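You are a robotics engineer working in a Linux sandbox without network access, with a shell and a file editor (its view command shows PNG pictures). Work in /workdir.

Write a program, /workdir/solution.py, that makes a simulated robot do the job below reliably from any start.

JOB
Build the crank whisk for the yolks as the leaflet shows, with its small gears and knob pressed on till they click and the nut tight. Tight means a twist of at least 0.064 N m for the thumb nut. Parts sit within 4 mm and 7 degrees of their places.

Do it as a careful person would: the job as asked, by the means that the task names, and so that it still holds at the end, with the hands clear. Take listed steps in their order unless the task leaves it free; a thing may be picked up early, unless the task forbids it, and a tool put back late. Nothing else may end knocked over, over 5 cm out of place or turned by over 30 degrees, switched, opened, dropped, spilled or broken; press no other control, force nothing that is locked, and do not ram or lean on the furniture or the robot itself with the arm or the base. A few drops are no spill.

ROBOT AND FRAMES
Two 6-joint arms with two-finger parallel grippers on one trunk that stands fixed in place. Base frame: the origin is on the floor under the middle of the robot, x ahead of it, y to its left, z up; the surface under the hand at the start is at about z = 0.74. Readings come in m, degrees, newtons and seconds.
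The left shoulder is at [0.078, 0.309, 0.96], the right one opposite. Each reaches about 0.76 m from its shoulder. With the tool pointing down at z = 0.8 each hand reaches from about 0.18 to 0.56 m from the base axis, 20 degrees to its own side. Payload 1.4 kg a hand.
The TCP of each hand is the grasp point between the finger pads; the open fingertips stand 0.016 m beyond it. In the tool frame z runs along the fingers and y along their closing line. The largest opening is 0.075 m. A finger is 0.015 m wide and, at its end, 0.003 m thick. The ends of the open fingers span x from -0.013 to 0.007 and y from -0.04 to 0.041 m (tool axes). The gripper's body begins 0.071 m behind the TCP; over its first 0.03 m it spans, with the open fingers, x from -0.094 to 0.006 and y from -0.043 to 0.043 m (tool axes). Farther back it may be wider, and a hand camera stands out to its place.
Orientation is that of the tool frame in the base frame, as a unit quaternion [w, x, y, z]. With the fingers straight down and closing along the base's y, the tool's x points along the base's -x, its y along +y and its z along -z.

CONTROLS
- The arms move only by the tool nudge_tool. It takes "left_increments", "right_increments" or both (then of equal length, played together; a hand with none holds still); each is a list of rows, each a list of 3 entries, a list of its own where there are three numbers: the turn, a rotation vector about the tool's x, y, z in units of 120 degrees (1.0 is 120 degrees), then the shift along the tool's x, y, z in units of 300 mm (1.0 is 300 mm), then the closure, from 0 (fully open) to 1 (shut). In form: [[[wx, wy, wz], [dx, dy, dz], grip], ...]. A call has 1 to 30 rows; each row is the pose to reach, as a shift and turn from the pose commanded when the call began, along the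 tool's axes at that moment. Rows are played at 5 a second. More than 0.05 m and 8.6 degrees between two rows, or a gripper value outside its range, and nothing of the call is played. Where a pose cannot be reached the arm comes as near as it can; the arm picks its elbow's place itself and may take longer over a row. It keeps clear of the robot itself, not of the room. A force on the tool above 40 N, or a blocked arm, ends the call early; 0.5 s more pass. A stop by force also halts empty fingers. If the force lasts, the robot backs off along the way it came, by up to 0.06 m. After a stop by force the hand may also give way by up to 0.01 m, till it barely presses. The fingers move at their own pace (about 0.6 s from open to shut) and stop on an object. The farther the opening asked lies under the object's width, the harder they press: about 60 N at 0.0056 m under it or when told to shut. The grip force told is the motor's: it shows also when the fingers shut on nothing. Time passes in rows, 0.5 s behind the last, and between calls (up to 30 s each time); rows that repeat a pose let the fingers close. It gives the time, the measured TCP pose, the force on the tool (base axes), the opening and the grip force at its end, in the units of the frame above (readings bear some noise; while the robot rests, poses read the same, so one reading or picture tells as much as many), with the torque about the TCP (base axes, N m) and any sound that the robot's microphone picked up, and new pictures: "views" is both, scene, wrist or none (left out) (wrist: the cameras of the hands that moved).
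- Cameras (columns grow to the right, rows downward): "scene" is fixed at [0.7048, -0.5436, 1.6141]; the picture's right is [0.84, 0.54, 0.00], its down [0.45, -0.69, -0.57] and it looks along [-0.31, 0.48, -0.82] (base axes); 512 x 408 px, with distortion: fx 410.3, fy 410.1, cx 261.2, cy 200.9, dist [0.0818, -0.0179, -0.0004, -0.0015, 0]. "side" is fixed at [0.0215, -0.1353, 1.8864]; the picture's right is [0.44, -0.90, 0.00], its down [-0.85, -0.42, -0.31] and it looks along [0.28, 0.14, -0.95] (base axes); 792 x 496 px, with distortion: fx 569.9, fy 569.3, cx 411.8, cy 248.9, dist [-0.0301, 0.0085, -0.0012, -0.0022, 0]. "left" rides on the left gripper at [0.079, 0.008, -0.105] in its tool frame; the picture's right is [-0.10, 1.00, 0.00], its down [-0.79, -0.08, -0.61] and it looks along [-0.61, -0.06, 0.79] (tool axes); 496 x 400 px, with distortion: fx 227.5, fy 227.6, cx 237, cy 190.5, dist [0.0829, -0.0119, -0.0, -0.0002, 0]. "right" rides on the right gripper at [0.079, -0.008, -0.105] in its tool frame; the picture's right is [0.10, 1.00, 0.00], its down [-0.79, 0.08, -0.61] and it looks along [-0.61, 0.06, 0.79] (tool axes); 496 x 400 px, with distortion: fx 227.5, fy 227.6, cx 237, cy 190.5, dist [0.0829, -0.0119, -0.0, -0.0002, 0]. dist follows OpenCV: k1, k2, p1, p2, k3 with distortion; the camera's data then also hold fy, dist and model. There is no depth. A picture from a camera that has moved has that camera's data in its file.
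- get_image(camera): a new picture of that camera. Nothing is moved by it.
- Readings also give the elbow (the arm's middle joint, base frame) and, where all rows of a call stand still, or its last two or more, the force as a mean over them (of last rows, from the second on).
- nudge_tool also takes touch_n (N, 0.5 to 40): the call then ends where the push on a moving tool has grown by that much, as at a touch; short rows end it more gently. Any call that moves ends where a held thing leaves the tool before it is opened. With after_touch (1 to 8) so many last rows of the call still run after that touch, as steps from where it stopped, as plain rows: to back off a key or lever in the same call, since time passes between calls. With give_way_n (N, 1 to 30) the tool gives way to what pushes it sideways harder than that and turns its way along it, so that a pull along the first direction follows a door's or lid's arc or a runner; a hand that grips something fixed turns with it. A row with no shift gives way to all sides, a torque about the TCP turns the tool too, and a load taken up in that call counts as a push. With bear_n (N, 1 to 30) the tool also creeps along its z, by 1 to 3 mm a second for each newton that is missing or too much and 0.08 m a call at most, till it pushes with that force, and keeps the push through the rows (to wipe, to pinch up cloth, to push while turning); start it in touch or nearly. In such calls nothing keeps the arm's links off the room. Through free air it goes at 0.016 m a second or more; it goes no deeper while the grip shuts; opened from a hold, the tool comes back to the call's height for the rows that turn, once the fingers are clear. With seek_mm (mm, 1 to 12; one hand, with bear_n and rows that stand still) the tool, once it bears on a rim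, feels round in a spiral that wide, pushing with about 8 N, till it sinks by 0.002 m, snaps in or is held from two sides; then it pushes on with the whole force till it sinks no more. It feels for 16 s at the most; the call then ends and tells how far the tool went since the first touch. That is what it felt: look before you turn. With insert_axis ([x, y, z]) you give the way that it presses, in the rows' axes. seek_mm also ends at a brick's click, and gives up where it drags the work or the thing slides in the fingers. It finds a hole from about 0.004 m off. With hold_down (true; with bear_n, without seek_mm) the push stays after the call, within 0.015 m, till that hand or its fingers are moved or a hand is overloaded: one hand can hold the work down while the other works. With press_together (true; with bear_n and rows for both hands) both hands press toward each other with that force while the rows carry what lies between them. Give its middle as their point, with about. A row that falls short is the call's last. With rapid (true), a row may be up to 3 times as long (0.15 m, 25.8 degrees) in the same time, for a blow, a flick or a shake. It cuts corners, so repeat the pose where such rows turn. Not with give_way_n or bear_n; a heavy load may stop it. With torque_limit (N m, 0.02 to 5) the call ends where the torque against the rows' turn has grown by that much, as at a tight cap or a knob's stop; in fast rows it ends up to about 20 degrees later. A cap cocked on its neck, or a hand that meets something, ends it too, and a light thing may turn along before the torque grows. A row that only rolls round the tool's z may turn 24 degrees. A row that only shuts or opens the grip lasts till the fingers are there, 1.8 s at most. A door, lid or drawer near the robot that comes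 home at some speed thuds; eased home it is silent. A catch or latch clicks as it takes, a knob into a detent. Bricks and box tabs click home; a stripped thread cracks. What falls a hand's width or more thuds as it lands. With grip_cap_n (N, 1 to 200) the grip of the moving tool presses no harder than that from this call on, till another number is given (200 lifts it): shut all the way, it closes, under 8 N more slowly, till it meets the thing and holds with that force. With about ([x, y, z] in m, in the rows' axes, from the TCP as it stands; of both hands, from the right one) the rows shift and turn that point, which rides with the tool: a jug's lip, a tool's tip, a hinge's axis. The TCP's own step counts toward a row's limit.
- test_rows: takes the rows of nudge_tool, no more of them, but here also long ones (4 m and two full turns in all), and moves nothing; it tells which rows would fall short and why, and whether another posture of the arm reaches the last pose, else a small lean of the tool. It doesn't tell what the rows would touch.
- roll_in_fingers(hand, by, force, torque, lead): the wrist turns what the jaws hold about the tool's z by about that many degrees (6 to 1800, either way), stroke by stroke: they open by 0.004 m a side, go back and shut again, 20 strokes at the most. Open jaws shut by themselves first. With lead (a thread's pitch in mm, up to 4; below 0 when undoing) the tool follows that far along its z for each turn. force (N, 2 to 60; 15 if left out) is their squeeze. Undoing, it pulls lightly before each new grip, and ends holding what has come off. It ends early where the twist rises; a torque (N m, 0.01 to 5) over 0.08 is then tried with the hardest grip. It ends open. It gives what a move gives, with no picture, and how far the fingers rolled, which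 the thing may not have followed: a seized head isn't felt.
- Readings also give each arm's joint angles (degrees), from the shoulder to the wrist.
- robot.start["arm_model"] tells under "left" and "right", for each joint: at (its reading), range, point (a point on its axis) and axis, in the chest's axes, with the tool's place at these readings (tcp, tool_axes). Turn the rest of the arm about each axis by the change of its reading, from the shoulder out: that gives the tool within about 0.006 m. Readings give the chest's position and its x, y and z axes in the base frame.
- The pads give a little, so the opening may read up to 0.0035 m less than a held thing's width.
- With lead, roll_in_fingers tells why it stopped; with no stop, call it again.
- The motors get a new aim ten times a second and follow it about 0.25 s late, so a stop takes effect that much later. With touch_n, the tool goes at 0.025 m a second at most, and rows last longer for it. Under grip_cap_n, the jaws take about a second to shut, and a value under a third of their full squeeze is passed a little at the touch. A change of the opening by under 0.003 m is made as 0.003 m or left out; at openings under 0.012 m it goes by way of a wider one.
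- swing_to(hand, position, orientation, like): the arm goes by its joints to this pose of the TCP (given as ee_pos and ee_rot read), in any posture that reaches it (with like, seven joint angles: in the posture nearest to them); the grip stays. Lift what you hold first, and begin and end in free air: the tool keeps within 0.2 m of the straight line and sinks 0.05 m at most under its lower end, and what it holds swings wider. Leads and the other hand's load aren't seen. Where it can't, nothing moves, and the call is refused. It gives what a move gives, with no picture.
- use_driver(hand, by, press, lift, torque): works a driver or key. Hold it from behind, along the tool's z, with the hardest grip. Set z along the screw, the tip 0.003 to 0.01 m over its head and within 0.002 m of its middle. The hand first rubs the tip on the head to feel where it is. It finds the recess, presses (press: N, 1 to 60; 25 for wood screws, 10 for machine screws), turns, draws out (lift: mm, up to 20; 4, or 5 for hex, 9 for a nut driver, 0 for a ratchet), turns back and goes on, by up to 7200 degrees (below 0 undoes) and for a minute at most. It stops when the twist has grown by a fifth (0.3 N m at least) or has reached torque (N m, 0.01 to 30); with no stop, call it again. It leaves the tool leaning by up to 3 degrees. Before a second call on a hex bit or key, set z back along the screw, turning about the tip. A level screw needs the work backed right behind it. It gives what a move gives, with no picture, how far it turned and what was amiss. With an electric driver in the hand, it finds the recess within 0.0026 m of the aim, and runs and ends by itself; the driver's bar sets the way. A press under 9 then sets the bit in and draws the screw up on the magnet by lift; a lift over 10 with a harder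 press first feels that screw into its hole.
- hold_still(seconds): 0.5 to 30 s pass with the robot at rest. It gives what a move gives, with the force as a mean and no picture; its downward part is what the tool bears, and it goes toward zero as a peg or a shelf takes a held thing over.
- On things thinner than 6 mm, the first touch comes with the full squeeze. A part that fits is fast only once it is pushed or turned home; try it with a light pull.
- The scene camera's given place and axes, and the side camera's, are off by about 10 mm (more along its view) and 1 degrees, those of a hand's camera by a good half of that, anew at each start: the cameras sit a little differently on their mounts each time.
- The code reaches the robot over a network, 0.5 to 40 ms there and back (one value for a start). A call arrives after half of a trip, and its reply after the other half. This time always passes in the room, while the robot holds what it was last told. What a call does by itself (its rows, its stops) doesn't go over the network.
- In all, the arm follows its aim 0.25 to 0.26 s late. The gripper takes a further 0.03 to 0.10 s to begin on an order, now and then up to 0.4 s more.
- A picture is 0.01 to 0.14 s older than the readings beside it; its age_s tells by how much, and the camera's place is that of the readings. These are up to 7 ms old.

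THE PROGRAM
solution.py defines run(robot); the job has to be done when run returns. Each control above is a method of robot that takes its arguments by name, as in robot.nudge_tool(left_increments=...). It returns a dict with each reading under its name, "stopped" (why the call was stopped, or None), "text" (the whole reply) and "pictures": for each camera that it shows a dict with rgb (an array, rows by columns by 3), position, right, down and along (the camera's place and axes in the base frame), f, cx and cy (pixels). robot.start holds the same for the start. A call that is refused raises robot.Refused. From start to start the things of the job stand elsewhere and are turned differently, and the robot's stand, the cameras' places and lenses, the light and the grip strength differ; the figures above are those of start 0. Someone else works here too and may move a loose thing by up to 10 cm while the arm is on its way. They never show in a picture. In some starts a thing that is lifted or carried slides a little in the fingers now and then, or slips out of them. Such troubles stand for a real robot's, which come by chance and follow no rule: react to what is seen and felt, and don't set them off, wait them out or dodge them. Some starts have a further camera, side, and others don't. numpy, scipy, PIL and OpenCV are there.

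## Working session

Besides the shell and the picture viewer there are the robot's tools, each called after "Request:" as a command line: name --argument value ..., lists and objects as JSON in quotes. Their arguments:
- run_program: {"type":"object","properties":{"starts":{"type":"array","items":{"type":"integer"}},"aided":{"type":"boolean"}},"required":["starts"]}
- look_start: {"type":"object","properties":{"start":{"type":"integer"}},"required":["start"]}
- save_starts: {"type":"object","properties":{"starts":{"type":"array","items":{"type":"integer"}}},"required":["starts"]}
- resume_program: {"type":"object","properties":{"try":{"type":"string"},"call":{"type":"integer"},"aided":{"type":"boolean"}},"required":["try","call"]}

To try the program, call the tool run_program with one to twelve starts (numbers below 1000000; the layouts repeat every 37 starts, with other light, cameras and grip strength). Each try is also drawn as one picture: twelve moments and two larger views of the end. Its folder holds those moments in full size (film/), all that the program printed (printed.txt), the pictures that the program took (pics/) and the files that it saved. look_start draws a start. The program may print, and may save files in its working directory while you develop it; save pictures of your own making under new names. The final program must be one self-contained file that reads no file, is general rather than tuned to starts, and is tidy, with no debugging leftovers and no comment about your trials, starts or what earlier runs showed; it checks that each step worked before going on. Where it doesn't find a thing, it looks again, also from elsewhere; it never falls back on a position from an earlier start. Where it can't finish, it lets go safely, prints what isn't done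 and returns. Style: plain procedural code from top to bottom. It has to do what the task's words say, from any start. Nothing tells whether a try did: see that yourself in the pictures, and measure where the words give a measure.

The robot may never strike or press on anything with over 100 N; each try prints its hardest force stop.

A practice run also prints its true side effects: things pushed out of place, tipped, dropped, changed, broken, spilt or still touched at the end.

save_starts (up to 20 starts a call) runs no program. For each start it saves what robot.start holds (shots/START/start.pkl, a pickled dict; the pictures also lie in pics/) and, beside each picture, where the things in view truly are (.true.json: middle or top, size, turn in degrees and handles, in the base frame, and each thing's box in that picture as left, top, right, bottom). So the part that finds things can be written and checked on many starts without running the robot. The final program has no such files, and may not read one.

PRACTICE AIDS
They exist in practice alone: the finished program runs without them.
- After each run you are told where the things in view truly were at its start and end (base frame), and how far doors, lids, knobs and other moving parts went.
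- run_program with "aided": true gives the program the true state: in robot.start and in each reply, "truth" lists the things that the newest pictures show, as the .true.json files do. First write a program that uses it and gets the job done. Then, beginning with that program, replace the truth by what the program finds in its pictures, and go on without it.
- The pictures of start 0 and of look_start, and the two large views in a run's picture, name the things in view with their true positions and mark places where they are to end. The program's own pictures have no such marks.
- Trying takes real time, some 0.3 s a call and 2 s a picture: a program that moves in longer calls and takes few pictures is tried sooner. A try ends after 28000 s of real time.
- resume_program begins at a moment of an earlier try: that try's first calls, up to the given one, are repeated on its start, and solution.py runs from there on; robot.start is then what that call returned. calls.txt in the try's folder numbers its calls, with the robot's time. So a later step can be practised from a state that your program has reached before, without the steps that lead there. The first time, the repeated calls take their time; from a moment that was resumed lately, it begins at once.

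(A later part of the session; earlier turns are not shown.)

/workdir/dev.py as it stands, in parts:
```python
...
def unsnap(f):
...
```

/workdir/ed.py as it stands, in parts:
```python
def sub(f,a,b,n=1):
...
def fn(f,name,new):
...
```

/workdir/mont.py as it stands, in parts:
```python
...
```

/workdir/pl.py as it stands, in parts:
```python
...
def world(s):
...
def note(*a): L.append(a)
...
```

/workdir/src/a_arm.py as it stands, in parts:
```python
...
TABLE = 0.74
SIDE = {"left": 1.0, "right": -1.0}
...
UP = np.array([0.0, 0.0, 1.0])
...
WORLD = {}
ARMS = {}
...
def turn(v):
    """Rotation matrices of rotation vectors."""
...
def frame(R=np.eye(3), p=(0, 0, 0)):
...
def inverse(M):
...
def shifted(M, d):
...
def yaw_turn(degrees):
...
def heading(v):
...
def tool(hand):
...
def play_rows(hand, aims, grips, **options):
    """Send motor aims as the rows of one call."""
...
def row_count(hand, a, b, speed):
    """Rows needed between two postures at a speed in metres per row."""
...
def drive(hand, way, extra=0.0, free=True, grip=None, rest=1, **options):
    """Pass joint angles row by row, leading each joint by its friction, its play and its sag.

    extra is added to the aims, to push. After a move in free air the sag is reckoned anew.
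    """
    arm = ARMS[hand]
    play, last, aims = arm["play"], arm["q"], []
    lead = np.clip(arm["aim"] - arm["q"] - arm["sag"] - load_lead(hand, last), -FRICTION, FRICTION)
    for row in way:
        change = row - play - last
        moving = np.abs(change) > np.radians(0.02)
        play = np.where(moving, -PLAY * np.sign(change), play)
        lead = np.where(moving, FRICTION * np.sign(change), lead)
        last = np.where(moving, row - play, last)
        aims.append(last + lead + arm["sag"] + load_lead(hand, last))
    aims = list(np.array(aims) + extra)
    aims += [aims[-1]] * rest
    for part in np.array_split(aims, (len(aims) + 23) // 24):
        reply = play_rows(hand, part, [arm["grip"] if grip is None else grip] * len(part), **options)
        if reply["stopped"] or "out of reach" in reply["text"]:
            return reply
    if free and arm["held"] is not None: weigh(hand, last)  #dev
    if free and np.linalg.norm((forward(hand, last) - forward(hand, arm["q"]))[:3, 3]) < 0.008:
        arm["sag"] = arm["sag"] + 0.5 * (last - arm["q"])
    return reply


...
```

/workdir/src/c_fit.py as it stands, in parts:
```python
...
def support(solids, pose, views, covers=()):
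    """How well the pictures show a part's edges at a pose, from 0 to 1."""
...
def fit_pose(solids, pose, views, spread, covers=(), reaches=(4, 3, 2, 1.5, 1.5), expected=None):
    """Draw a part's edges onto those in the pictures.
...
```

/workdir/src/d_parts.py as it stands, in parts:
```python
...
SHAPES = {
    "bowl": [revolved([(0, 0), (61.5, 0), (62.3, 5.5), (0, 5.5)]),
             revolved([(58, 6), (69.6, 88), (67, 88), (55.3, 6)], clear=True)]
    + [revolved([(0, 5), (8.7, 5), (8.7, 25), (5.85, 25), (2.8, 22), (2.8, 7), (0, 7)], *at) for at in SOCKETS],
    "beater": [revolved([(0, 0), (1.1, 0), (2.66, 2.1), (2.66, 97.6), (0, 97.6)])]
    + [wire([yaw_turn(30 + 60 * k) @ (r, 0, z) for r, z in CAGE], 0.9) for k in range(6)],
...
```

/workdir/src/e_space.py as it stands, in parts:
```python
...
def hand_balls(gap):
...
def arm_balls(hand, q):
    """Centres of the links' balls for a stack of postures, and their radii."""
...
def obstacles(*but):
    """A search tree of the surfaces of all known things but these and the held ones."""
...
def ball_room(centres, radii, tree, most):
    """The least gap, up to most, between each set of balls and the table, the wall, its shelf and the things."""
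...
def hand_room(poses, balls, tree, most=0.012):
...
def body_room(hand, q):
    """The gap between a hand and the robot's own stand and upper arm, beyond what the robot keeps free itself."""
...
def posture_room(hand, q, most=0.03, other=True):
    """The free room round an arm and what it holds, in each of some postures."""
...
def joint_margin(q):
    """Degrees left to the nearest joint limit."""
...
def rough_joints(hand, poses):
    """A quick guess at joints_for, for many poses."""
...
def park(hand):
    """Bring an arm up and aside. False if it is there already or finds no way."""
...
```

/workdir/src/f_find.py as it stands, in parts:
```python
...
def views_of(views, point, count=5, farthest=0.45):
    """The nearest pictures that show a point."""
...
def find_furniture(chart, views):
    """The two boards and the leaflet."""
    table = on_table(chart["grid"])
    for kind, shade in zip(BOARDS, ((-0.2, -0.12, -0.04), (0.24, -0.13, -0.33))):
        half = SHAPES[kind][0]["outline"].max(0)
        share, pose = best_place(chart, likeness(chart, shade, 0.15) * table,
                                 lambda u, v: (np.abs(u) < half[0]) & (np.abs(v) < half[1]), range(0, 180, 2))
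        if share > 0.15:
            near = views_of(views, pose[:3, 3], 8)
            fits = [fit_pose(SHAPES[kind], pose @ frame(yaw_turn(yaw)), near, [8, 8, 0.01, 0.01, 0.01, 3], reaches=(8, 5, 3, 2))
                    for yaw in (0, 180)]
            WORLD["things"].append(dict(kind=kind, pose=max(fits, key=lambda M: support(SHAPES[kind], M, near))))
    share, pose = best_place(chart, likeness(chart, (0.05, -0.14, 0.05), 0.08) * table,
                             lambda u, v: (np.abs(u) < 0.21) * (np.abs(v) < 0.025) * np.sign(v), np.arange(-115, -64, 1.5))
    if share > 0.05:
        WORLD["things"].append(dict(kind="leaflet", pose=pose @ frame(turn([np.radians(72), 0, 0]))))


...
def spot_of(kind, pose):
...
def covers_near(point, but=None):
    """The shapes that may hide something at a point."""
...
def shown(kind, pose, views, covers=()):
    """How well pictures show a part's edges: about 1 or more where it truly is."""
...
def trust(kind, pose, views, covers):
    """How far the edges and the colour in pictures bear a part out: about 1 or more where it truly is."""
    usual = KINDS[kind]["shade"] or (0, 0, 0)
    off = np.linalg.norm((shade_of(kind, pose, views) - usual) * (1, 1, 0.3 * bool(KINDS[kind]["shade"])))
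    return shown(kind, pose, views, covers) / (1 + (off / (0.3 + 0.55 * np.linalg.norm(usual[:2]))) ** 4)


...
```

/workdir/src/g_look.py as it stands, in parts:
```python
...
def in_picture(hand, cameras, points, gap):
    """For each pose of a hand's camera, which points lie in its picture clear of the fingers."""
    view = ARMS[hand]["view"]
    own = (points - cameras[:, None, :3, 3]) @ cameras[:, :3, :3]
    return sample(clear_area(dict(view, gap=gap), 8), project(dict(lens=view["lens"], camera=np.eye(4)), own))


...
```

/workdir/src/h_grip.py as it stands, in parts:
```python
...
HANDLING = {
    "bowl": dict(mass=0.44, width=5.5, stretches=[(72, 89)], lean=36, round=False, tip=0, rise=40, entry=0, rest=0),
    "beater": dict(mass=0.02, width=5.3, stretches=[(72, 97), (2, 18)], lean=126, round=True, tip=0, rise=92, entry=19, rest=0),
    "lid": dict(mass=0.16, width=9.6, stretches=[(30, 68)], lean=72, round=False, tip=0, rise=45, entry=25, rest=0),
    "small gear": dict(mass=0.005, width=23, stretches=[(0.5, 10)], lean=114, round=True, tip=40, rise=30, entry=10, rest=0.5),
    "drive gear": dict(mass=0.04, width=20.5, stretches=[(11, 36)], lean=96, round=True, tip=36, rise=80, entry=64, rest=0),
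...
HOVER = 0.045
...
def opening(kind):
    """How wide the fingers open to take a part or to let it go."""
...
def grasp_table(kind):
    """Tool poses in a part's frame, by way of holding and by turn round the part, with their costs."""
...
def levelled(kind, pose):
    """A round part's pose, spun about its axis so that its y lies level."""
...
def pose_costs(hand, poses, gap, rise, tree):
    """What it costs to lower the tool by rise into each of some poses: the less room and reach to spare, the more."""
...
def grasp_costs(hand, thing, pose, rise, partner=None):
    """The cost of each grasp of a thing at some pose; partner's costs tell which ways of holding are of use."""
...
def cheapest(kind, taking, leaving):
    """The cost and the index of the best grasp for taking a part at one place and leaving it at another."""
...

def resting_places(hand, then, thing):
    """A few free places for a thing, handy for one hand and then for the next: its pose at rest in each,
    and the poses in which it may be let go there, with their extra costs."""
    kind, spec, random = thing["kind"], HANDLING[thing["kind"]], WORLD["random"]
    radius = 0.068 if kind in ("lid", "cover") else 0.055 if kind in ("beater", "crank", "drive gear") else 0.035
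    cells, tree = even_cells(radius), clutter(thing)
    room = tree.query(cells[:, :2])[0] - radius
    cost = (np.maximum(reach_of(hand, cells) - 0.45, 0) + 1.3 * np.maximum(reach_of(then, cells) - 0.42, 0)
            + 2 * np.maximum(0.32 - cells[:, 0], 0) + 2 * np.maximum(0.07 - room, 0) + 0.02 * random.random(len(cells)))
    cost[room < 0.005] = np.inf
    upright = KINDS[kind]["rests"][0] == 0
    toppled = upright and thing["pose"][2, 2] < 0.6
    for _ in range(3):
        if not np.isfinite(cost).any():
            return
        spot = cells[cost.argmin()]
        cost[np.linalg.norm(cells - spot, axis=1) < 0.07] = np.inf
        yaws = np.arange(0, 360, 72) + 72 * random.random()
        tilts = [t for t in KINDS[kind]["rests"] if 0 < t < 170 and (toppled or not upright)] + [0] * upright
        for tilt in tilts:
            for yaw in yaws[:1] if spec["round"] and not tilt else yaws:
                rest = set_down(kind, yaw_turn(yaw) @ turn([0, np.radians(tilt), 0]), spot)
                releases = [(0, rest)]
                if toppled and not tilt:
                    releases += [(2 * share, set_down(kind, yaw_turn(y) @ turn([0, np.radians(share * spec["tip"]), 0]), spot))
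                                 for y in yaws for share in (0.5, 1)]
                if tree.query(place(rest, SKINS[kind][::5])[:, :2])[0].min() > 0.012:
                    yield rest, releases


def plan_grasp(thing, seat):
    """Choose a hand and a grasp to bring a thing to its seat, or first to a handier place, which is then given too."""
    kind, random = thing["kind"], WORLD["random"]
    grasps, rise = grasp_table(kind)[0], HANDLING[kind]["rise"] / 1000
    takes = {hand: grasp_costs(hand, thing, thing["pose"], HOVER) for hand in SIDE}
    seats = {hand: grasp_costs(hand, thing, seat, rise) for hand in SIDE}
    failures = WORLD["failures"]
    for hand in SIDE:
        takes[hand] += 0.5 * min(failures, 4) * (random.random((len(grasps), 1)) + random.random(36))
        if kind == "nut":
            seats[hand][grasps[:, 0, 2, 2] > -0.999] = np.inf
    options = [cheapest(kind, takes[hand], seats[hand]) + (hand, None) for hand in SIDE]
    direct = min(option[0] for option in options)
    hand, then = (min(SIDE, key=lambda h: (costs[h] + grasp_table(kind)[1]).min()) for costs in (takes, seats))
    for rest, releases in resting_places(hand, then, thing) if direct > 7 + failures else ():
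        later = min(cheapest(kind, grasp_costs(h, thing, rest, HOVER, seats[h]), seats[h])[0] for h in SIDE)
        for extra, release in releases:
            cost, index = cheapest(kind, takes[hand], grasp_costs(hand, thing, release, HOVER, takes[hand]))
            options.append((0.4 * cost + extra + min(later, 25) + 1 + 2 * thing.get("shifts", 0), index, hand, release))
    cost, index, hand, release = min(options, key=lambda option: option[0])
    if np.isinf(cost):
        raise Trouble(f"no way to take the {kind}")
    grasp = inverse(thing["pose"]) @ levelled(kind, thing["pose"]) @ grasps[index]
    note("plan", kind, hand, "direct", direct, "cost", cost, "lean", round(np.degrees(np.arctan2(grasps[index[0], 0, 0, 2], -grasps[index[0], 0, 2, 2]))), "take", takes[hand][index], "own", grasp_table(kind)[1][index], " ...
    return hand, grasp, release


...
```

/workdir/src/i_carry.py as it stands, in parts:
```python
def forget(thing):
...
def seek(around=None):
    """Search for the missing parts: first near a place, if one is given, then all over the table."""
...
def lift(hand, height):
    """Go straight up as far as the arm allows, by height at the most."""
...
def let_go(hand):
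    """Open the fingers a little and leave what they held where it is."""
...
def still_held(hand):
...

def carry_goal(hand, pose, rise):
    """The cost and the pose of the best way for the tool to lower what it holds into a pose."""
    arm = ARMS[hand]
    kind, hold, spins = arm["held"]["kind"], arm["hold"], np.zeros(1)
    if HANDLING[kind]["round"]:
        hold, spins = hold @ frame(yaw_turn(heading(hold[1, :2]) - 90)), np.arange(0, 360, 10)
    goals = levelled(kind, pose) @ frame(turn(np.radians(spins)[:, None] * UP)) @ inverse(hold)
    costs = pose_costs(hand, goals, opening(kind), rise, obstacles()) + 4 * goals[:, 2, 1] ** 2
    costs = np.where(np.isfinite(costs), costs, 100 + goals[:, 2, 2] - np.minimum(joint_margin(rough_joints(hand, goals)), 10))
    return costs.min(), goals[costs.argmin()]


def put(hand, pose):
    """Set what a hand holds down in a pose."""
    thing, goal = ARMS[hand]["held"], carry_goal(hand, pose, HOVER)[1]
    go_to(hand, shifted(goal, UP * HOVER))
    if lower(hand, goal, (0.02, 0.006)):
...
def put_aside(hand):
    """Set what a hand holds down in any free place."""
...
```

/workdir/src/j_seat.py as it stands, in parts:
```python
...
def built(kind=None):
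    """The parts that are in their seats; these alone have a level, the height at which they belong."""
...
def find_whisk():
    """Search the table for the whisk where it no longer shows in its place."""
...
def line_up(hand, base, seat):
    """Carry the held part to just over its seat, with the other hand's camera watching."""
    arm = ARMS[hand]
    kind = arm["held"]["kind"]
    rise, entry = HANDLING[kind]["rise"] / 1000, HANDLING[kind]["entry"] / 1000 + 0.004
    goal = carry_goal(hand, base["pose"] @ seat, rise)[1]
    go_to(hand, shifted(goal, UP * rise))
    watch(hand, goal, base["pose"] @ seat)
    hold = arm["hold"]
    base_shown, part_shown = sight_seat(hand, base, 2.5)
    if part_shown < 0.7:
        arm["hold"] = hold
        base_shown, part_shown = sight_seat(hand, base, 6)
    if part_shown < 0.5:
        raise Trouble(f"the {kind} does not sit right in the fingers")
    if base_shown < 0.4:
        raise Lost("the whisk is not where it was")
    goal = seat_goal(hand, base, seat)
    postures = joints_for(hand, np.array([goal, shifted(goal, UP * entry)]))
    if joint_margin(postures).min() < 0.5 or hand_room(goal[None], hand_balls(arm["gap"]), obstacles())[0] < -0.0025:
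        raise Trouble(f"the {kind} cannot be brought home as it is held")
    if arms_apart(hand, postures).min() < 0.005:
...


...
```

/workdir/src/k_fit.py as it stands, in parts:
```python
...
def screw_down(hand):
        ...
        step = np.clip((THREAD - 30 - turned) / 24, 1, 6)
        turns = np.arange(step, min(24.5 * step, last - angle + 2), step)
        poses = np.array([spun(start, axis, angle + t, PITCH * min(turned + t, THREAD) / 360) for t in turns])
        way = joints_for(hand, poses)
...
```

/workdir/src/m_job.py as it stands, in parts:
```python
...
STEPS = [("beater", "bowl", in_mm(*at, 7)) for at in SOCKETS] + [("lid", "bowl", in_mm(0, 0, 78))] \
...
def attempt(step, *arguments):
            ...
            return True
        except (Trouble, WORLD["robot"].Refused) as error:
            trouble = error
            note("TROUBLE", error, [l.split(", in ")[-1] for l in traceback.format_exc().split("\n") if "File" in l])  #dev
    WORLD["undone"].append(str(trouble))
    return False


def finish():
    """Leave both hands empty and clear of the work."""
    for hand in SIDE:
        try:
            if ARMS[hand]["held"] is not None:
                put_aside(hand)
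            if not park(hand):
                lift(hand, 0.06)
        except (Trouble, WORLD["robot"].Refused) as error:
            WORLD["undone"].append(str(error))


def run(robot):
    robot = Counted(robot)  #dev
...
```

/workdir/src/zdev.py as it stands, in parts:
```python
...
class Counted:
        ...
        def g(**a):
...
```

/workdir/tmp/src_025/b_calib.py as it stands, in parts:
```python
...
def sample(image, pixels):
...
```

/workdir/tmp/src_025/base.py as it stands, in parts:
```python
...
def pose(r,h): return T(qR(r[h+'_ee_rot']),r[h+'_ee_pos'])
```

```bash
cd /workdir && python3 mont.py tmp/m.png 1 1 runs/026_start3/s0205_*.jpg runs/026_start3/s0230_*.jpg runs/026_start6/s0782_*.jpg runs/026_start9/s0575_*.jpg runs/026_start9/s0612_*.jpg; cat src/c_fit.py
```

```text
CELL = 0.0002
MARCH = np.r_[np.arange(0.0008, 0.012, 0.0008), np.arange(0.012, 0.11, 0.002)]


def filled(outline):
    """A polygon drawn into cells, a little smaller than it is, and the corner of these cells."""
    corner = outline.min(0) - 3 * CELL
    cells = np.zeros(np.ceil((outline.max(0) - corner) / CELL + 4).astype(int)[::-1], np.uint8)
    cv2.fillPoly(cells, [np.round((outline - corner) / CELL).astype(np.int32)], 1)
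    return cv2.erode(cells, np.ones((3, 3))) > 0, corner


def revolved(profile, x=0.0, y=0.0, clear=False):
    """A turned shape from (radius, height) in mm, listed up the outside and down the inside."""
    profile = np.array(profile, float) / 1000
    return dict(kind="revolved", profile=profile, at=np.array([x, y, 0]) / 1000, clear=clear,
                cells=filled(np.where(profile == 0, (-2 * CELL, 0), profile)))


def prism(outline, low, high):
    outline = np.array(outline, float) / 1000
    return dict(kind="prism", outline=outline, low=low / 1000, high=high / 1000, clear=False, cells=filled(outline))


def wire(path, radius):
    return dict(kind="wire", path=np.array(path, float) / 1000, radius=radius / 1000, clear=True)


def inside(solids, points):
    """Which points, given in a part's frame, lie in its opaque shapes."""
    found = np.zeros(points.shape[:-1], bool)
    for solid in solids:
        if solid["clear"]:
            continue
        cells, corner = solid["cells"]
        if solid["kind"] == "revolved":
            u, v = np.hypot(points[..., 0] - solid["at"][0], points[..., 1] - solid["at"][1]), points[..., 2]
            level = True
        else:
            u, v = points[..., 0], points[..., 1]
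            level = (points[..., 2] > solid["low"] + CELL) & (points[..., 2] < solid["high"] - CELL)
        column = np.clip((u - corner[0]) / CELL + 0.5, 0, cells.shape[1] - 1).astype(int)
        row = np.clip((v - corner[1]) / CELL + 0.5, 0, cells.shape[0] - 1).astype(int)
        found |= cells[row, column] & level
    return found


def along_lines(starts, ends, spacing):
    """Points spread along line pieces, with their directions."""
    lengths = np.linalg.norm(ends - starts, axis=1)
    counts = np.maximum(np.round(lengths / spacing), 1).astype(int)
    piece = np.repeat(np.arange(len(counts)), counts)
    share = (np.arange(len(piece)) - (np.cumsum(counts) - counts)[piece] + 0.5) / counts[piece]
    return starts[piece] + (ends - starts)[piece] * share[:, None], (ends - starts)[piece] / lengths[piece, None]


def solid_edges(solid, eye, spacing):
    """Creases and contours of a shape as seen from eye: a list of points with their directions."""
    if solid["kind"] == "prism":
        flat = solid["outline"]
        levels = [np.c_[flat, np.full(len(flat), z)] for z in (solid["low"], solid["high"])]
        sides = unit(np.roll(levels[0], -1, 0) - levels[0])
        sharp = np.cross(np.roll(sides, 1, 0), sides)[:, 2] > 0.7
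        return [along_lines(level, np.roll(level, -1, 0), 1.5 * spacing) for level in levels] \
            + [along_lines(levels[0][sharp], levels[1][sharp], 2 * spacing)]
    if solid["kind"] == "wire":
        points, tangents = along_lines(solid["path"][:-1], solid["path"][1:], 3 * spacing)
        across = unit(np.cross(tangents, points - eye)) * solid["radius"]
        return [(points + across, tangents), (points - across, tangents)]
    profile, eye = solid["profile"], eye - solid["at"]
    steps = np.roll(profile, -1, 0) - profile
    normals = unit(steps[:, ::-1] * (1, -1))
    edges = []
    for k, (r, z) in enumerate(profile):
        if r > 0:
            count = int(np.clip(6.3 * r / spacing, 14, 30 + 900 * r))
            angle = np.arange(count) * 2 * np.pi / count
            out = np.stack([np.cos(angle), np.sin(angle), 0 * angle], 1)
            faces = [n[0] * (out @ eye - r) + n[1] * (eye[2] - z) > 0 for n in (normals[k - 1], normals[k])]
            crease = normals[k - 1] @ normals[k] < 0.8
            out = out[(faces[0] != faces[1]) | (crease & (faces[0] | solid["clear"]))]
            edges.append((solid["at"] + r * out + z * UP, out[:, [1, 0, 2]] * (-1, 1, 0)))
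        n = normals[k]
        if n[0] > 0.2 and r > 0:
            cosine = (n[0] * r + n[1] * (z - eye[2])) / (n[0] * np.hypot(eye[0], eye[1]) + 1e-9)
            if abs(cosine) < 0.97:
                angle = np.arctan2(eye[1], eye[0]) + np.arccos(cosine) * np.array([-1, 1])
                out = np.stack([np.cos(angle), np.sin(angle), 0 * angle], 1)
                starts = solid["at"] + r * out + z * UP
                edges.append(along_lines(starts, starts + steps[k, 0] * out + steps[k, 1] * UP, spacing))
    return edges


def part_edges(solids, pose, view, covers=(), spacing=0.0015):
    """The edge points of a part that nothing of itself or of covers hides, with their directions."""
    eye = view["camera"][:3, 3]
    own_eye = place(inverse(pose), eye)
    edges = [edge for solid in solids for edge in solid_edges(solid, own_eye, spacing)]
    points, tangents = (np.concatenate(column) for column in zip(*edges))
    sight = points[:, None] + unit(own_eye - points)[:, None] * MARCH[:, None]
    hidden = inside(solids, sight).any(1)
    for other, other_pose in covers:
        hidden[~hidden] = inside(other, place(inverse(other_pose) @ pose, sight[~hidden])).any(1)
    return place(pose, points[~hidden]), tangents[~hidden] @ pose[:3, :3].T


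def edge_pixels(view, points, tangents):
    """Pixels of edge points and the edges' normals there."""
    spots = project(view, points)
    along = project(view, points + 1e-4 * tangents) - spots
    return spots, unit(along[..., ::-1] * (-1, 1) + 1e-9)


def edge_field(view, blur=0.0):
    """For each pixel its edge's direction, doubled in angle; the length tends to 1 at a clear edge."""
    fields = view.setdefault("fields", {})
    if blur not in fields:
        if blur:
            fields[blur] = cv2.GaussianBlur(edge_field(view), (0, 0), blur)
        else:
            smooth = cv2.GaussianBlur(view["rgb"].astype(np.float32), (0, 0), 0.6)
            level = cv2.GaussianBlur(smooth.mean(-1), (0, 0), 2)[..., None] + 40
            gx, gy = (cv2.Sobel(smooth, -1, a, 1 - a, scale=0.125) / level for a in (1, 0))
            field = np.stack([(gx * gx - gy * gy).mean(-1), (2 * gx * gy).mean(-1)], -1)
            size = (gx * gx + gy * gy).mean(-1, keepdims=True)
            fields[blur] = field / (size + 0.025 ** 2) * view["clear"][..., None]
    return fields[blur]


def agreement(view, spots, normals, blur=0.0):
    field = sample(edge_field(view, blur), spots)
    nx, ny = normals[..., 0], normals[..., 1]
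    return field[..., 0] * (nx * nx - ny * ny) + field[..., 1] * 2 * nx * ny


def support(solids, pose, views, covers=()):
    """How well the pictures show a part's edges at a pose, from 0 to 1."""
    total, count = 0.0, 20.0
    for view in views:
        spots, normals = edge_pixels(view, *part_edges(solids, pose, view, covers))
        total += agreement(view, spots, normals).sum()
        count += sample(view["clear"], spots).sum()
    return total / count


def edge_misses(view, spots, normals, reach):
    """How far along their normals the edges in a picture lie from spots, and how sure that is."""
    offsets = np.arange(-reach - 2, reach + 2.01, 0.25)
    lines = spots[:, None] + normals[:, None] * offsets[:, None]
    along = normals[:, None, ::-1] * (-1, 1)
    colours = sum(sample(view["rgb"], lines + k * along).astype(np.float32) for k in (-1, 0, 1)) / 3
    rise = 4 * gaussian_filter1d(colours, 2.4, 1, order=1)[:, 7:-7]
    strength = np.sqrt((rise ** 2).mean(-1)) / (colours.mean((1, 2))[:, None] + 40)
    before, middle, after, offsets = strength[:, :-2], strength[:, 1:-1], strength[:, 2:], offsets[8:-8]
    merit = (middle >= before) * (middle > after) * middle / (middle + 0.05) * np.exp(-(offsets / reach) ** 2)
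    pick = np.arange(len(spots)), merit.argmax(1)
    bend = np.minimum(before[pick] - 2 * middle[pick] + after[pick], -1e-6)
    miss = offsets[pick[1]] + np.clip(0.125 * (before[pick] - after[pick]) / bend, -0.125, 0.125)
    sure = (merit[pick] > 0) * middle[pick] ** 2 / (middle[pick] ** 2 + 0.03 ** 2)
    return miss, sure * (sample(view["clear"], spots + normals * miss[:, None]) > 0.99)


def fit_pose(solids, pose, views, spread, covers=(), reaches=(4, 3, 2, 1.5, 1.5), expected=None):
    """Draw a part's edges onto those in the pictures.

    spread tells how far (mm and degrees, along and about the axes of the views' frame) it may be from expected.
    """
    expected = pose if expected is None else expected
    prior = np.diag((np.array(spread) * np.r_[[1e-3] * 3, [np.pi / 180] * 3]) ** -2.0)
    for reach in reaches:
        normal, slope = prior.copy(), prior @ twist_between(pose, expected)
        for view in views:
            points, tangents = part_edges(solids, pose, view, covers)
            spots, normals = edge_pixels(view, points, tangents)
            if len(spots) < 5:
                continue
            miss, sure = edge_misses(view, spots, normals, reach)
            shift = ((project(view, points[:, None] + 1e-5 * np.eye(3)) - spots[:, None]) * normals[:, None]).sum(-1)
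            J = np.c_[shift / 1e-5, np.cross(points - pose[:3, 3], shift / 1e-5), normals]
            weight = 2 * sure / (1 + (2.5 * miss / reach) ** 2)
            H, g = J.T @ (J * weight[:, None]), J.T @ (miss * weight)
            shake = H[:6, 6:] @ np.linalg.inv(H[6:, 6:] + np.eye(2) / 0.4 ** 2)
            normal += H[:6, :6] - shake @ H[6:, :6]
            slope += g[:6] - shake @ g[6:]
        pose = nudged(pose, np.linalg.solve(normal, slope))
    return pose


def twist_scores(solids, pose, views, covers=(), spacing=0.003):
    """A function that tells for many small twists of a pose how well the pictures show the part there."""
    seen = []
    for view in views:
        points, tangents = part_edges(solids, pose, view, covers, spacing)
        spots, normals = edge_pixels(view, points, tangents)
        shift = (project(view, points[:, None] + 1e-3 * np.eye(3)) - spots[:, None]) / 1e-3
        moves = np.concatenate([shift, np.cross((points - pose[:3, 3])[..., None], shift, axis=1)], 1)
        seen.append((view, spots[:, None], normals[:, None], moves))

    def scores(twists, blur):
        total, count = 0.0, 10.0
        for view, spots, normals, moves in seen:
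            spots = spots + twists @ moves
            total = total + agreement(view, spots, normals, blur).sum(0)
            count = count + 0.7 * sample(view["clear"], spots).sum(0) + 0.3 * len(spots)
        return total / count

    return scores


def search_pose(solids, poses, views, shifts, blur, covers=()):
    """Try each pose with each shift; returns the best shift of each pose as (score, pose), best first."""
    ranked = []
    for pose in poses:
        scores = twist_scores(solids, pose, views, covers)(np.c_[shifts, 0 * shifts], blur)
        ranked.append((scores.max(), shifted(pose, shifts[scores.argmax()])))
    return sorted(ranked, key=lambda entry: -entry[0])


def hunt_pose(solids, pose, views, spread, covers=(), pivot=None):
    """Narrow a cloud of poses down to the one that the pictures show best."""
    random = np.random.default_rng(0)
    lever = np.zeros(3) if pivot is None else pose[:3, 3] - pivot
    scale = np.array(spread) * np.r_[[1e-3] * 3, [np.pi / 180] * 3]
    scores = twist_scores(solids, pose, views, covers, 0.002)
    cloud = random.normal(size=(900, 6))
    for blur, keep, step in ((2.0, 60, 0.4), (1.0, 40, 0.25), (1.0, 30, 0.15), (0.0, 20, 0.1), (0.0, 10, 0.05),
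                             (0.0, 1, 0)):
        twists = cloud * scale
        twists[:, :3] += np.cross(twists[:, 3:], lever)
        best = np.argsort(0.002 * (cloud ** 2).sum(1) - scores(twists, blur))[:keep]
        cloud = np.r_[cloud[best], cloud[random.choice(best, 300)] + step * random.normal(size=(300, 6))]
    return nudged(pose, twists[best[0]])


def track_pose(solids, pose, views, spread, covers=(), pivot=None):
    """Fit a pose closely; one that lies farther off is taken where the pictures show it clearly better."""
    near, far = (fit_pose(solids, start, views, spread, covers, (3, 2, 1.5, 1.5))
                 for start in (pose, hunt_pose(solids, pose, views, spread, covers, pivot)))
    return far if support(solids, far, views, covers) > 1.06 * support(solids, near, views, covers) else near


def apparent_pose(solids, pose, view, across, along, covers):
    """Where one picture shows a thing, which may be some mm off across and along the line of sight."""
    sight = unit(pose[:3, 3] - view["camera"][:3, 3])
    side = unit(np.cross(view["camera"][:3, 1], sight))
    axes = frame(np.array([side, np.cross(sight, side), sight]))
    edge_field(view)
    return inverse(axes) @ track_pose(solids, axes @ pose, [dict(view, camera=axes @ view["camera"])],
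                                      [across, across, along, 0.1, 0.1, 0.1], [(s, axes @ M) for s, M in covers])


def shift_grid(reach, step, heights=(0.0,)):
    axis = np.arange(-round(reach / step), round(reach / step) + 1) * step
    return np.array([(x, y, z) for x in axis for y in axis for z in heights if np.hypot(x, y) <= reach + step / 2])
```

View /workdir/tmp/m.png

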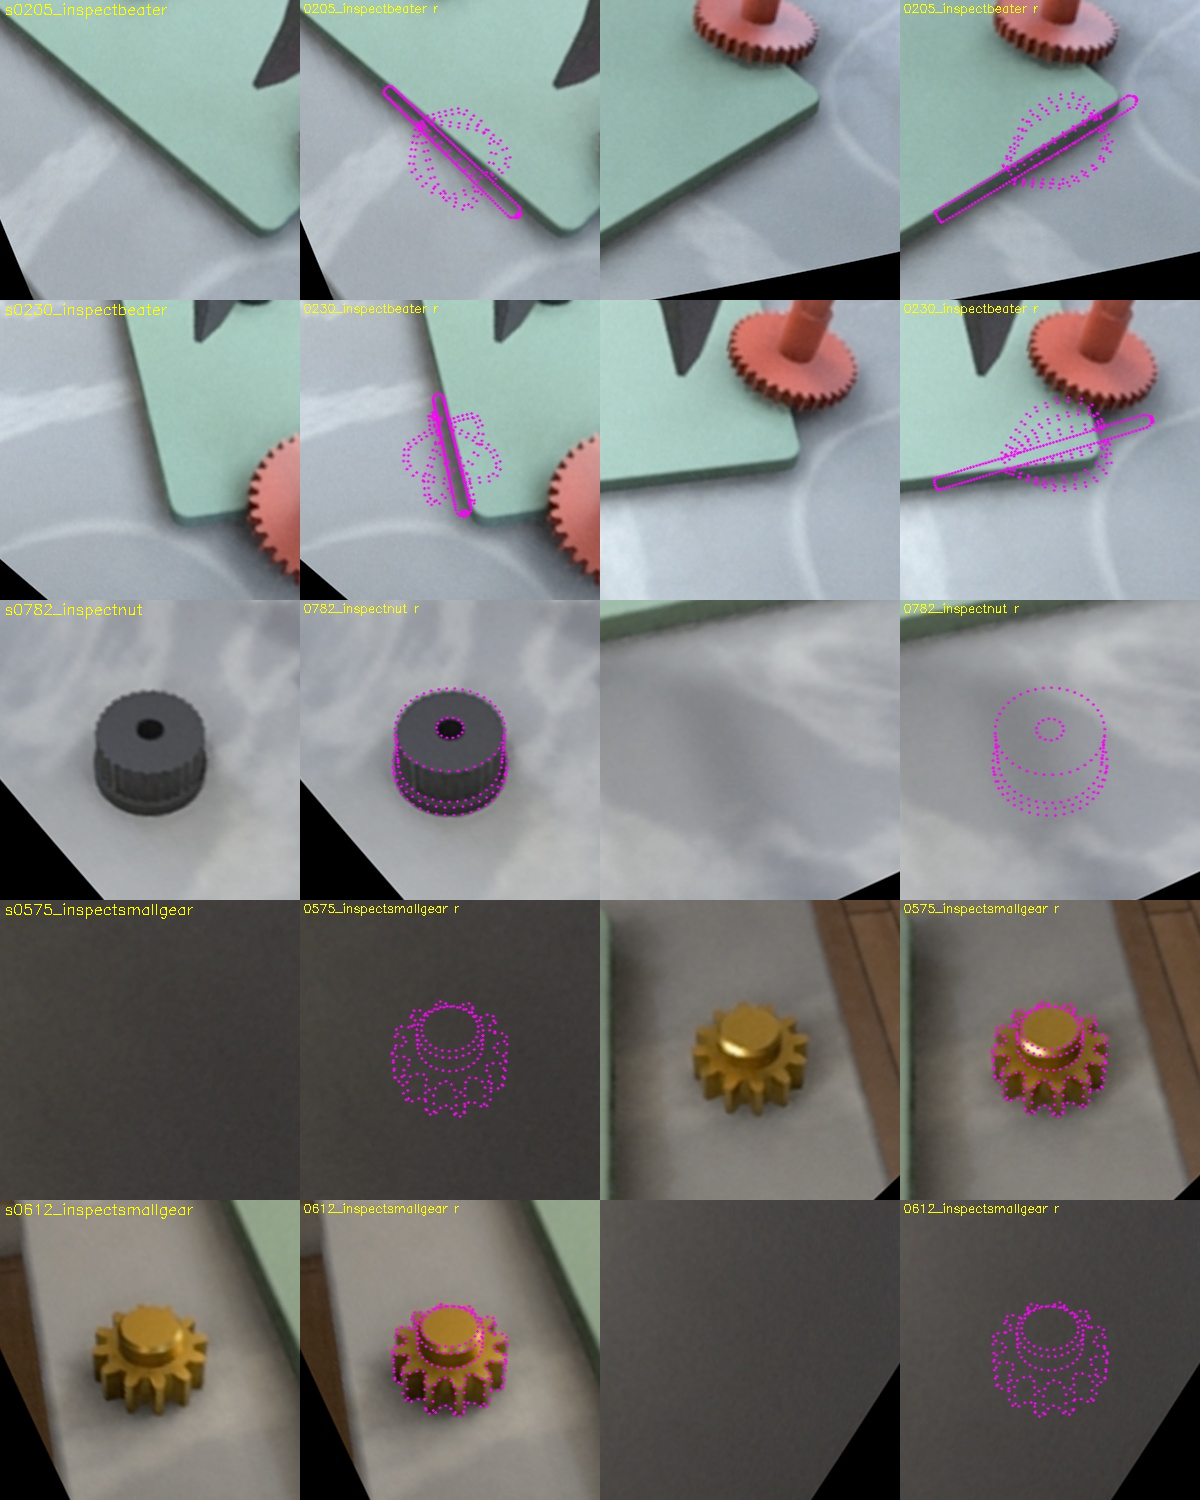

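```bash
cd /workdir && cat > t.py <<'E'
from dev import *
for f in ['runs/026_start9/s0575_inspectsmallgear.pgz','runs/026_start9/s0612_inspectsmallgear.pgz']:
    V,items,tr=unsnap(f); print([v['camera'][:3,3].round(3) for v in V],items[0][1][:3,3])
R=[]
for f in sorted(glob.glob('runs/02[56]_start*/s*inspectbeater.pgz')):
    V,items,tr=unsnap(f); k,M=items[0]; sp=spot_of(k,M)
    d=min([np.linalg.norm(sp-t['centre']) for t in tr if 'wire' in t['name']]+[1])
    cov=covers_near(sp,[t for t in WORLD['things'] if t['kind']=='beater' and np.allclose(t['pose'],M)][0])
    a=support(SHAPES[k][:1],M,V,cov); b=support(SHAPES[k][1:],M,V,cov)
    best=max(support(SHAPES[k][1:],M@frame(yaw_turn(y)),V,cov) for y in range(0,60,6))
    R.append((d>0.03,round(b,2),round(best,2),round(a,2),round(shown(k,M,V,cov),2),f[5:25]))
for r in sorted(R): print(*r)
E
python3 t.py
```

```text
[array([ 0.13, -0.2 ,  0.89]), array([ 0.25, -0.12,  0.88])] [ 0.23 -0.22  0.74]
[array([ 0.21, -0.33,  0.88]), array([ 0.13, -0.17,  0.88])] [ 0.23 -0.21  0.74]
False 0.24 0.24 0.35 0.74 025_start6/s0304_ins
False 0.3 0.32 0.36 0.85 026_start2/s0113_ins
False 0.3 0.34 0.39 0.88 025_start2/s0188_ins
False 0.31 0.31 0.4 0.92 026_start9/s0154_ins
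False 0.33 0.33 0.37 0.88 026_start6/s0333_ins
False 0.33 0.33 0.45 1.0 025_start6/s0178_ins
False 0.34 0.34 0.5 1.01 026_start9/s0308_ins
False 0.34 0.34 0.51 1.09 025_start4/s0193_ins
False 0.34 0.35 0.47 1.01 025_start6/s0155_ins
False 0.34 0.37 0.39 0.95 026_start8/s0144_ins
False 0.34 0.38 0.41 0.98 026_start9/s0288_ins
False 0.34 0.4 0.39 0.88 025_start6/s0318_ins
False 0.35 0.35 0.41 0.96 025_start6/s0367_ins
False 0.35 0.38 0.47 1.06 026_start9/s0339_ins
False 0.35 0.38 0.52 1.04 026_start8/s0165_ins
False 0.36 0.36 0.34 0.92 025_start5/s0208_ins
False 0.36 0.36 0.41 0.98 026_start7/s0237_ins
False 0.37 0.37 0.42 0.99 026_start9/s0425_ins
False 0.37 0.37 0.5 1.09 026_start8/s0228_ins
False 0.38 0.38 0.44 1.02 026_start9/s0134_ins
False 0.39 0.39 0.48 1.12 026_start9/s0259_ins
False 0.4 0.4 0.55 1.23 025_start3/s0174_ins
False 0.4 0.4 0.56 1.17 025_start5/s0234_ins
False 0.4 0.4 0.59 1.23 025_start4/s0251_ins
False 0.4 0.41 0.42 1.06 025_start6/s0339_ins
False 0.4 0.42 0.47 1.13 025_start3/s0254_ins
False 0.41 0.41 0.47 1.15 025_start7/s0155_ins
False 0.41 0.41 0.53 1.17 026_start6/s0310_ins
False 0.41 0.42 0.47 1.11 026_start7/s0210_ins
False 0.41 0.42 0.51 1.16 025_start5/s0152_ins
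False 0.42 0.42 0.41 1.04 026_start9/s0449_ins
False 0.42 0.42 0.62 1.31 026_start2/s0234_ins
False 0.42 0.43 0.5 1.13 026_start3/s0348_ins
False 0.43 0.43 0.45 1.08 026_start2/s0170_ins
False 0.43 0.43 0.47 1.13 025_start6/s0210_ins
False 0.43 0.43 0.55 1.21 026_start6/s0220_ins
False 0.43 0.43 0.57 1.23 026_start9/s0393_ins
False 0.44 0.44 0.45 1.11 025_start6/s0251_ins
False 0.44 0.44 0.46 1.14 026_start6/s0176_ins
False 0.44 0.44 0.49 1.17 026_start2/s0253_ins
False 0.44 0.44 0.58 1.3 026_start2/s0202_ins
False 0.44 0.44 0.63 1.36 025_start3/s0131_ins
False 0.44 0.45 0.59 1.29 026_start3/s0136_ins
False 0.46 0.46 0.45 1.12 025_start6/s0134_ins
False 0.46 0.46 0.45 1.15 025_start2/s0210_ins
False 0.46 0.46 0.46 1.12 025_start7/s0133_ins
False 0.46 0.46 0.51 1.24 026_start2/s0186_ins
False 0.46 0.46 0.53 1.24 025_start7/s0232_ins
False 0.47 0.47 0.46 1.17 026_start9/s0235_ins
False 0.47 0.47 0.47 1.13 026_start7/s0135_ins
False 0.47 0.47 0.48 1.19 026_start6/s0135_ins
False 0.47 0.48 0.53 1.28 026_start6/s0198_ins
False 0.48 0.48 0.51 1.22 026_start9/s0372_ins
False 0.48 0.48 0.51 1.27 025_start3/s0155_ins
False 0.48 0.48 0.59 1.35 026_start8/s0256_ins
False 0.48 0.49 0.57 1.34 026_start3/s0372_ins
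False 0.49 0.49 0.49 1.23 026_start2/s0152_ins
False 0.49 0.49 0.51 1.26 025_start6/s0232_ins
False 0.49 0.49 0.59 1.35 025_start7/s0210_ins
False 0.5 0.5 0.48 1.28 026_start6/s0155_ins
False 0.5 0.5 0.55 1.31 025_start2/s0138_ins
False 0.5 0.5 0.64 1.46 026_start2/s0133_ins
False 0.5 0.55 0.51 1.28 026_start6/s0241_ins
False 0.51 0.51 0.53 1.34 026_start2/s0218_ins
False 0.51 0.51 0.6 1.38 025_start5/s0132_ins
False 0.53 0.57 0.48 1.28 026_start3/s0157_ins
False 0.54 0.54 0.58 1.44 025_start4/s0171_ins
False 0.55 0.55 0.54 1.32 025_start3/s0190_ins
True 0.13 0.16 0.49 0.76 026_start3/s0258_ins
True 0.13 0.18 0.21 0.44 026_start3/s0288_ins
True 0.15 0.15 0.34 0.62 026_start3/s0270_ins
True 0.18 0.18 0.6 0.93 026_start3/s0205_ins
True 0.19 0.21 0.46 0.81 026_start3/s0230_ins
```

```bash
cd /workdir && cp -r src tmp/src_026 && cat > t.py <<'E'
from ed import *
sub('f','''            near = views_of(views, pose[:3, 3], 8)
            fits = [fit_pose(SHAPES[kind], pose @ frame(yaw_turn(yaw)), near, [8, 8, 0.01, 0.01, 0.01, 3], reaches=(8, 5, 3, 2))
                    for yaw in (0, 180)]
            WORLD["things"].append(dict(kind=kind, pose=max(fits, key=lambda M: support(SHAPES[kind], M, near))))
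''','''            pose = fit_pose(SHAPES[kind], pose, views_of(views, pose[:3, 3], 8), [8, 8, 0.01, 0.01, 0.01, 3],
                            reaches=(8, 5, 3, 2))
            WORLD["things"].append(dict(kind=kind, pose=pose))
''')
sub('f','range(0, 180, 2))','range(-180, 0, 2))')
sub('f','"""The two boards and the leaflet."""','"""The two boards, the wooden one with its pegs toward the robot, and the leaflet."""')
sub('f','''    return shown(kind, pose, views, covers) / (1 +''','''    edges = shown(kind, pose, views, covers)
    if kind == "beater":
        edges = min(edges, support(SHAPES[kind][1:], pose, views, covers) / 0.3)
    return edges / (1 +''')
sub('a','''    aims += [aims[-1]] * rest
''','''    aims = list(np.linspace(arm["aim"], aims[0], row_count(hand, arm["aim"], aims[0], 0.045) + 1)[1:-1]) + aims
    aims += [aims[-1]] * rest
''')
sub('k','''        turns = np.arange(step, min(24.5 * step, last - angle + 2), step)
''','''        turns = step * np.arange(1, 1 + np.clip((last - angle + 2) // step, 1, 24))
''')
sub('g','''    """For each pose of a hand's camera, which points lie in its picture clear of the fingers."""
    view = ARMS[hand]["view"]
    own = (points - cameras[:, None, :3, 3]) @ cameras[:, :3, :3]
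    return sample(''','''    """For each pose of a hand's camera, which points lie in its picture clear of the fingers and the robot's stand."""
    view, eyes = ARMS[hand]["view"], cameras[:, None, :3, 3]
    own = (points - eyes) @ cameras[:, :3, :3]
    over = (eyes[..., 0] > 0.175) | (np.cross((0.175, 0, 0.86) - eyes, points - eyes)[..., 1] < 0)
    return over * sample(''')
fn('i','carry_goal','''def carry_goal(hand, pose, rise):
    """The cost and the pose of the best way for the tool to lower what it holds into a pose."""
    arm = ARMS[hand]
    kind, hold, spins = arm["held"]["kind"], arm["hold"], np.zeros(1)
    if HANDLING[kind]["round"]:
        hold, spins = hold @ frame(yaw_turn(heading(hold[1, :2]) - 90)), np.arange(0, 360, 5)
    goals = levelled(kind, pose) @ frame(turn(np.radians(spins)[:, None] * UP)) @ inverse(hold)
    costs = pose_costs(hand, goals, opening(kind), rise, obstacles()) + 4 * goals[:, 2, 1] ** 2
    if np.isinf(costs).all():
        q = rough_joints(hand, goals)
        rooms = [joint_margin(q), joint_margin(rough_joints(hand, shifted(goals, UP * rise))) + 1,
                 500 * body_room(hand, q) + 1, 500 * ball_room(*arm_balls(hand, q), obstacles(), 0.01),
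                 1000 * hand_room(goals, hand_balls(arm["gap"]), obstacles()) + 2]
        costs = 100 + goals[:, 2, 2] - np.minimum(rooms, 3).min(0) - 0.1 * np.minimum(rooms, 6).sum(0)
    return costs.min(), goals[costs.argmin()]
''')
sub('j','''    if joint_margin(postures).min() < 0.5''','''    note("  room", joint_margin(postures), 1000 * hand_room(goal[None], hand_balls(arm["gap"]), obstacles()), carry_goal(hand, base["pose"] @ seat, rise)[0])  #dev
    if joint_margin(postures).min() < 0.5''')
sub('h','''        if kind == "nut":
            seats[hand][grasps[:, 0, 2, 2] > -0.999] = np.inf
''','''        if kind == "nut":
            lean, arc = np.degrees(np.arccos(-grasps[:, 0, 2, 2].round(4))), 10 * np.isfinite(seats[hand]).sum(1)
            seats[hand] += np.where((lean < 40) & (arc >= 60), 6 * (lean > 1) + lean / 6 + 300 / (arc + 1) - 1.5, np.inf)[:, None]
''')
sub('h','''def resting_places(hand, then, thing):
    """A few free places for a thing,''','''def resting_places(hand, then, thing, count=3):
    """A few free places for a thing,''')
sub('h','''    for _ in range(3):
        if not np.isfinite(cost).any():''','''    for _ in range(count):
        if not np.isfinite(cost).any():''')
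E
python3 t.py; cat ed.py; cat ev.py; ls runs/*/survey.pkl | wc -l
```

```text
def sub(f,a,b,n=1):
    f=[x for x in __import__('glob').glob(f'/workdir/src/{f}_*.py')][0] if len(f)==1 else f
    s=open(f).read(); assert s.count(a)>=1,(f,a); open(f,'w').write(s.replace(a,b,n))
def fn(f,name,new):
    import re,glob
    f=glob.glob(f'/workdir/src/{f}_*.py')[0]; s=open(f).read()
    m=re.search(r'^def '+name+r'\(.*?(?=^\n\n^\S|\Z)',s,re.S|re.M); assert m,name
    open(f,'w').write(s[:m.start()]+new.strip('\n')+'\n'+s[m.end():])
from dev import *
NAME={'beating bowl':'bowl','wire beater':'beater','gear lid':'lid','gear cover':'cover','crank arm':'crank','thumb nut':'nut','crank knob':'knob','beater board':'wooden board','gear board':'green board','whisk leaflet':'leaflet'}
def centre(t):
    S=SKINS[t['kind']]; return place(t['pose'],(S.min(0)+S.max(0))/2)
def one(f):
    V,tr=load(f); t0=time.time(); out=[]
    if '-c' in sys.argv: WORLD.update(pickle.load(open(min(glob.glob(f.replace('survey','ck_*')),key=lambda n:int(n.split('_')[-1][:-4])),'rb'))[0])
    else:
        find_room(V); c=table_cells(.03); find_parts(V,c.min(0)[:2]-.03,c.max(0)[:2]+.03)
    F={k:' '.join(v) for k,v in WORLD['fits'].items()}
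    T=WORLD['things']; b=[t for t in T if t['kind']=='bowl'][0]; off=centre(b)-[t for t in tr if t['name']=='beating bowl'][0]['centre']; seen=set()
    for t in tr:
        k=NAME.get(t['name'],t['name']); c=[u for u in T if u['kind']==k]
        if not c: out.append(k+' MISSING'); continue
        u=min(c,key=lambda u:np.linalg.norm(centre(u)-t['centre'])); e=(centre(u)-t['centre']-off*(1,1,0))*1000; dt=angle_between(u['pose'][:3,2],UP)-t['tilt']
        dy=wrap(heading(u['pose'][:3,0])-t['yaw']) if k in('bowl','lid','cover','crank','wooden board') else 0
        if k=='leaflet': e=e*(0,1,0)
        if np.abs(e[:2]).max()>9 or abs(e[2])>2.5 or (abs(dt)>5 and k!='leaflet') or abs(dy)>4: out.append(f'{k} e={e.round()} dtilt={dt:.0f}({t["tilt"]}) dyaw={dy:.0f} s={u.get("trust",0):.2f}')
    pickle.dump((T,WORLD['table']),open(f.replace('survey','things'),'wb'))
    return f"{f[5:-11]} {time.time()-t0:.0f}s {np.round(WORLD['table'],2)} "+'; '.join(out)+('\n    '+' '.join(f'[{v}]' for k,v in F.items()).replace('0.','.').replace(', ',' ') if '-v' in sys.argv else '')
if __name__=='__main__':
    from multiprocessing import Pool
    cv2.setNumThreads(1)
    fs=[f for p in sys.argv[1:] if p[0]!='-' for f in sorted(glob.glob(f'runs/{p}/survey.pkl'))]
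    with Pool(2) as P:
        for r in P.imap(one,fs): print(r,flush=True)
33
```

```bash
cd /workdir && cat > t.py <<'E'
from ed import *
sub('h','''    direct = min(option[0] for option in options)
''','''    direct = min(option[0] for option in options)  #dev
''')
sub('h','''    for rest, releases in resting_places(hand, then, thing) if direct > 7 + failures else ():
        later = min(cheapest(kind, grasp_costs(h, thing, rest, HOVER, seats[h]), seats[h])[0] for h in SIDE)
        for extra, release in releases:
            cost, index = cheapest(kind, takes[hand], grasp_costs(hand, thing, release, HOVER, takes[hand]))
            options.append((0.4 * cost + extra + min(later, 25) + 1 + 2 * thing.get("shifts", 0), index, hand, release))
''','''    for enough, count in ((7 + failures, 3), (22, 12)):
        if min(option[0] for option in options) < enough:
            break
        for rest, releases in resting_places(hand, then, thing, count):
            later = min(cheapest(kind, grasp_costs(h, thing, rest, HOVER, seats[h]), seats[h])[0] for h in SIDE)
            for extra, release in releases:
                cost, index = cheapest(kind, takes[hand], grasp_costs(hand, thing, release, HOVER, takes[hand]))
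                options.append((0.4 * cost + extra + min(later, 30) + 1 + 2 * thing.get("shifts", 0), index, hand, release))
''')
sub('m','''        except (Trouble, WORLD["robot"].Refused) as error:
            trouble = error
            note("TROUBLE", error, [l.split(", in ")[-1] for l in traceback.format_exc().split("\\n") if "File" in l])  #dev
''','''        except Exception as error:
            trouble = error
            note("TROUBLE", error, [l.split(", in ")[-1] for l in traceback.format_exc().split("\\n") if "File" in l])  #dev
            if not isinstance(error, Trouble): note("CRASH", traceback.format_exc())  #dev
''')
fn('m','finish','''def finish():
    """Leave both hands empty and clear of the work."""
    for hand in SIDE:
        for _ in range(3):
            try:
                back_off(hand)
                if ARMS[hand]["held"] is not None:
                    put_aside(hand)
                park(hand)
                break
            except Exception as error:
                WORLD["undone"].append(str(error))
''')
fn('m','recover','''def back_off(hand):
    """Lift a hand clear of what it may touch. Returns the place where it has lost a part, if it has."""
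    arm, spot = ARMS[hand], None
    play_rows(hand, [arm["aim"]], [arm["grip"]])
    thing = arm["held"]
    if thing is not None and not still_held(hand):
        spot = spot_of(thing["kind"], tool(hand) @ arm["hold"])
        let_go(hand)
        forget(thing)
    if posture_room(hand, arm["q"][None], other=False)[0] < 0.02:
        lift(hand, 0.05)
    return spot


def recover(trouble):
    """Get the hands free and clear after a step has gone wrong, and look for what was lost."""
    spots = [back_off(hand) for hand in SIDE]
    if isinstance(trouble, Lost):
        find_whisk()
        return
    for hand in SIDE:
        if ARMS[hand]["held"] is not None:
            put_aside(hand)
    for spot in spots:
        if spot is not None:
            seek(spot)
''')
E
python3 t.py; cat > t.py <<'E'
# feasibility of each seat over whisk places
from pl import *
def feas(a):
    x,y,yaw=a; T=world(0); T[:]=[]; WORLD['table']=(x-.08 if x<.3 else .22,-.5,.75)
    B=frame(yaw_turn(yaw),(x,y,TABLE)); T.append(dict(kind='bowl',pose=B,level=TABLE)); o=''
    for k,bearer,seat in STEPS:
        pose=built(bearer)[0]['pose']@seat; t=dict(kind=k,pose=pose); g,own=grasp_table(k); best=np.inf
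        for h in SIDE:
            c=grasp_costs(h,t,pose,HANDLING[k]['rise']/1000)
            if k=='nut':
                lean,arc=np.degrees(np.arccos(-g[:,0,2,2].round(4))),10*np.isfinite(c).sum(1)
                c+=np.where((lean<40)&(arc>=60),6*(lean>1)+lean/6+300/(arc+1)-1.5,np.inf)[:,None]
            best=min(best,(c+own).min())
        o+='X' if np.isinf(best) else '+' if best>9.5 else str(int(best+.5)); t['level']=0; T.append(t)
    return o
if __name__=='__main__':
    rng=np.random.default_rng(0); ys=(0,.1,.2,.3,.45)
    with Pool(2) as P:
        for x in (.25,.3,.38,.46,.52,.58,.64):
            print(x,*P.map(feas,[(x,y,rng.uniform(0,360)) for y in ys for _ in range(2)]),flush=True)
E
time python3 t.py
```

```text
0.25 1113322222 1113322222 1113322222 1113322222 1213322222 1213322222 2113322222 2213322222 1113322222 1113322222
0.3 2223322222 2213322222 1113322222 1113322222 1113322222 1113322222 1113322222 1113322222 1113322222 1113322222
0.38 2223322232 2223322232 2223322222 2223322222 1113322222 1213322222 1113322222 1113322222 1213322222 1213322222
0.46 22233222+2 22233222+2 2223322232 22233222+2 2223322232 2223322222 2223322222 2223322232 2223322262 2223322222
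0.52 22234222+2 22244222+2 22233222+2 22233222+2 22233222+2 22233222+2 2223322252 22233222+2 22233222+2 22233222+2
0.58 22244232X2 22255222+2 22243222+2 22244222+2 22234222+2 22233222+2 22234222+2 22233222+2 22244222+2 22243222+2
0.64 23255233X2 22255232X3 22255232+2 22245232X2 22255222+2 22244232X2 22254222+2 22244233+2 22255222+2 22254232+2
real	7m52.522s
user	12m49.516s
sys	0m18.649s
```

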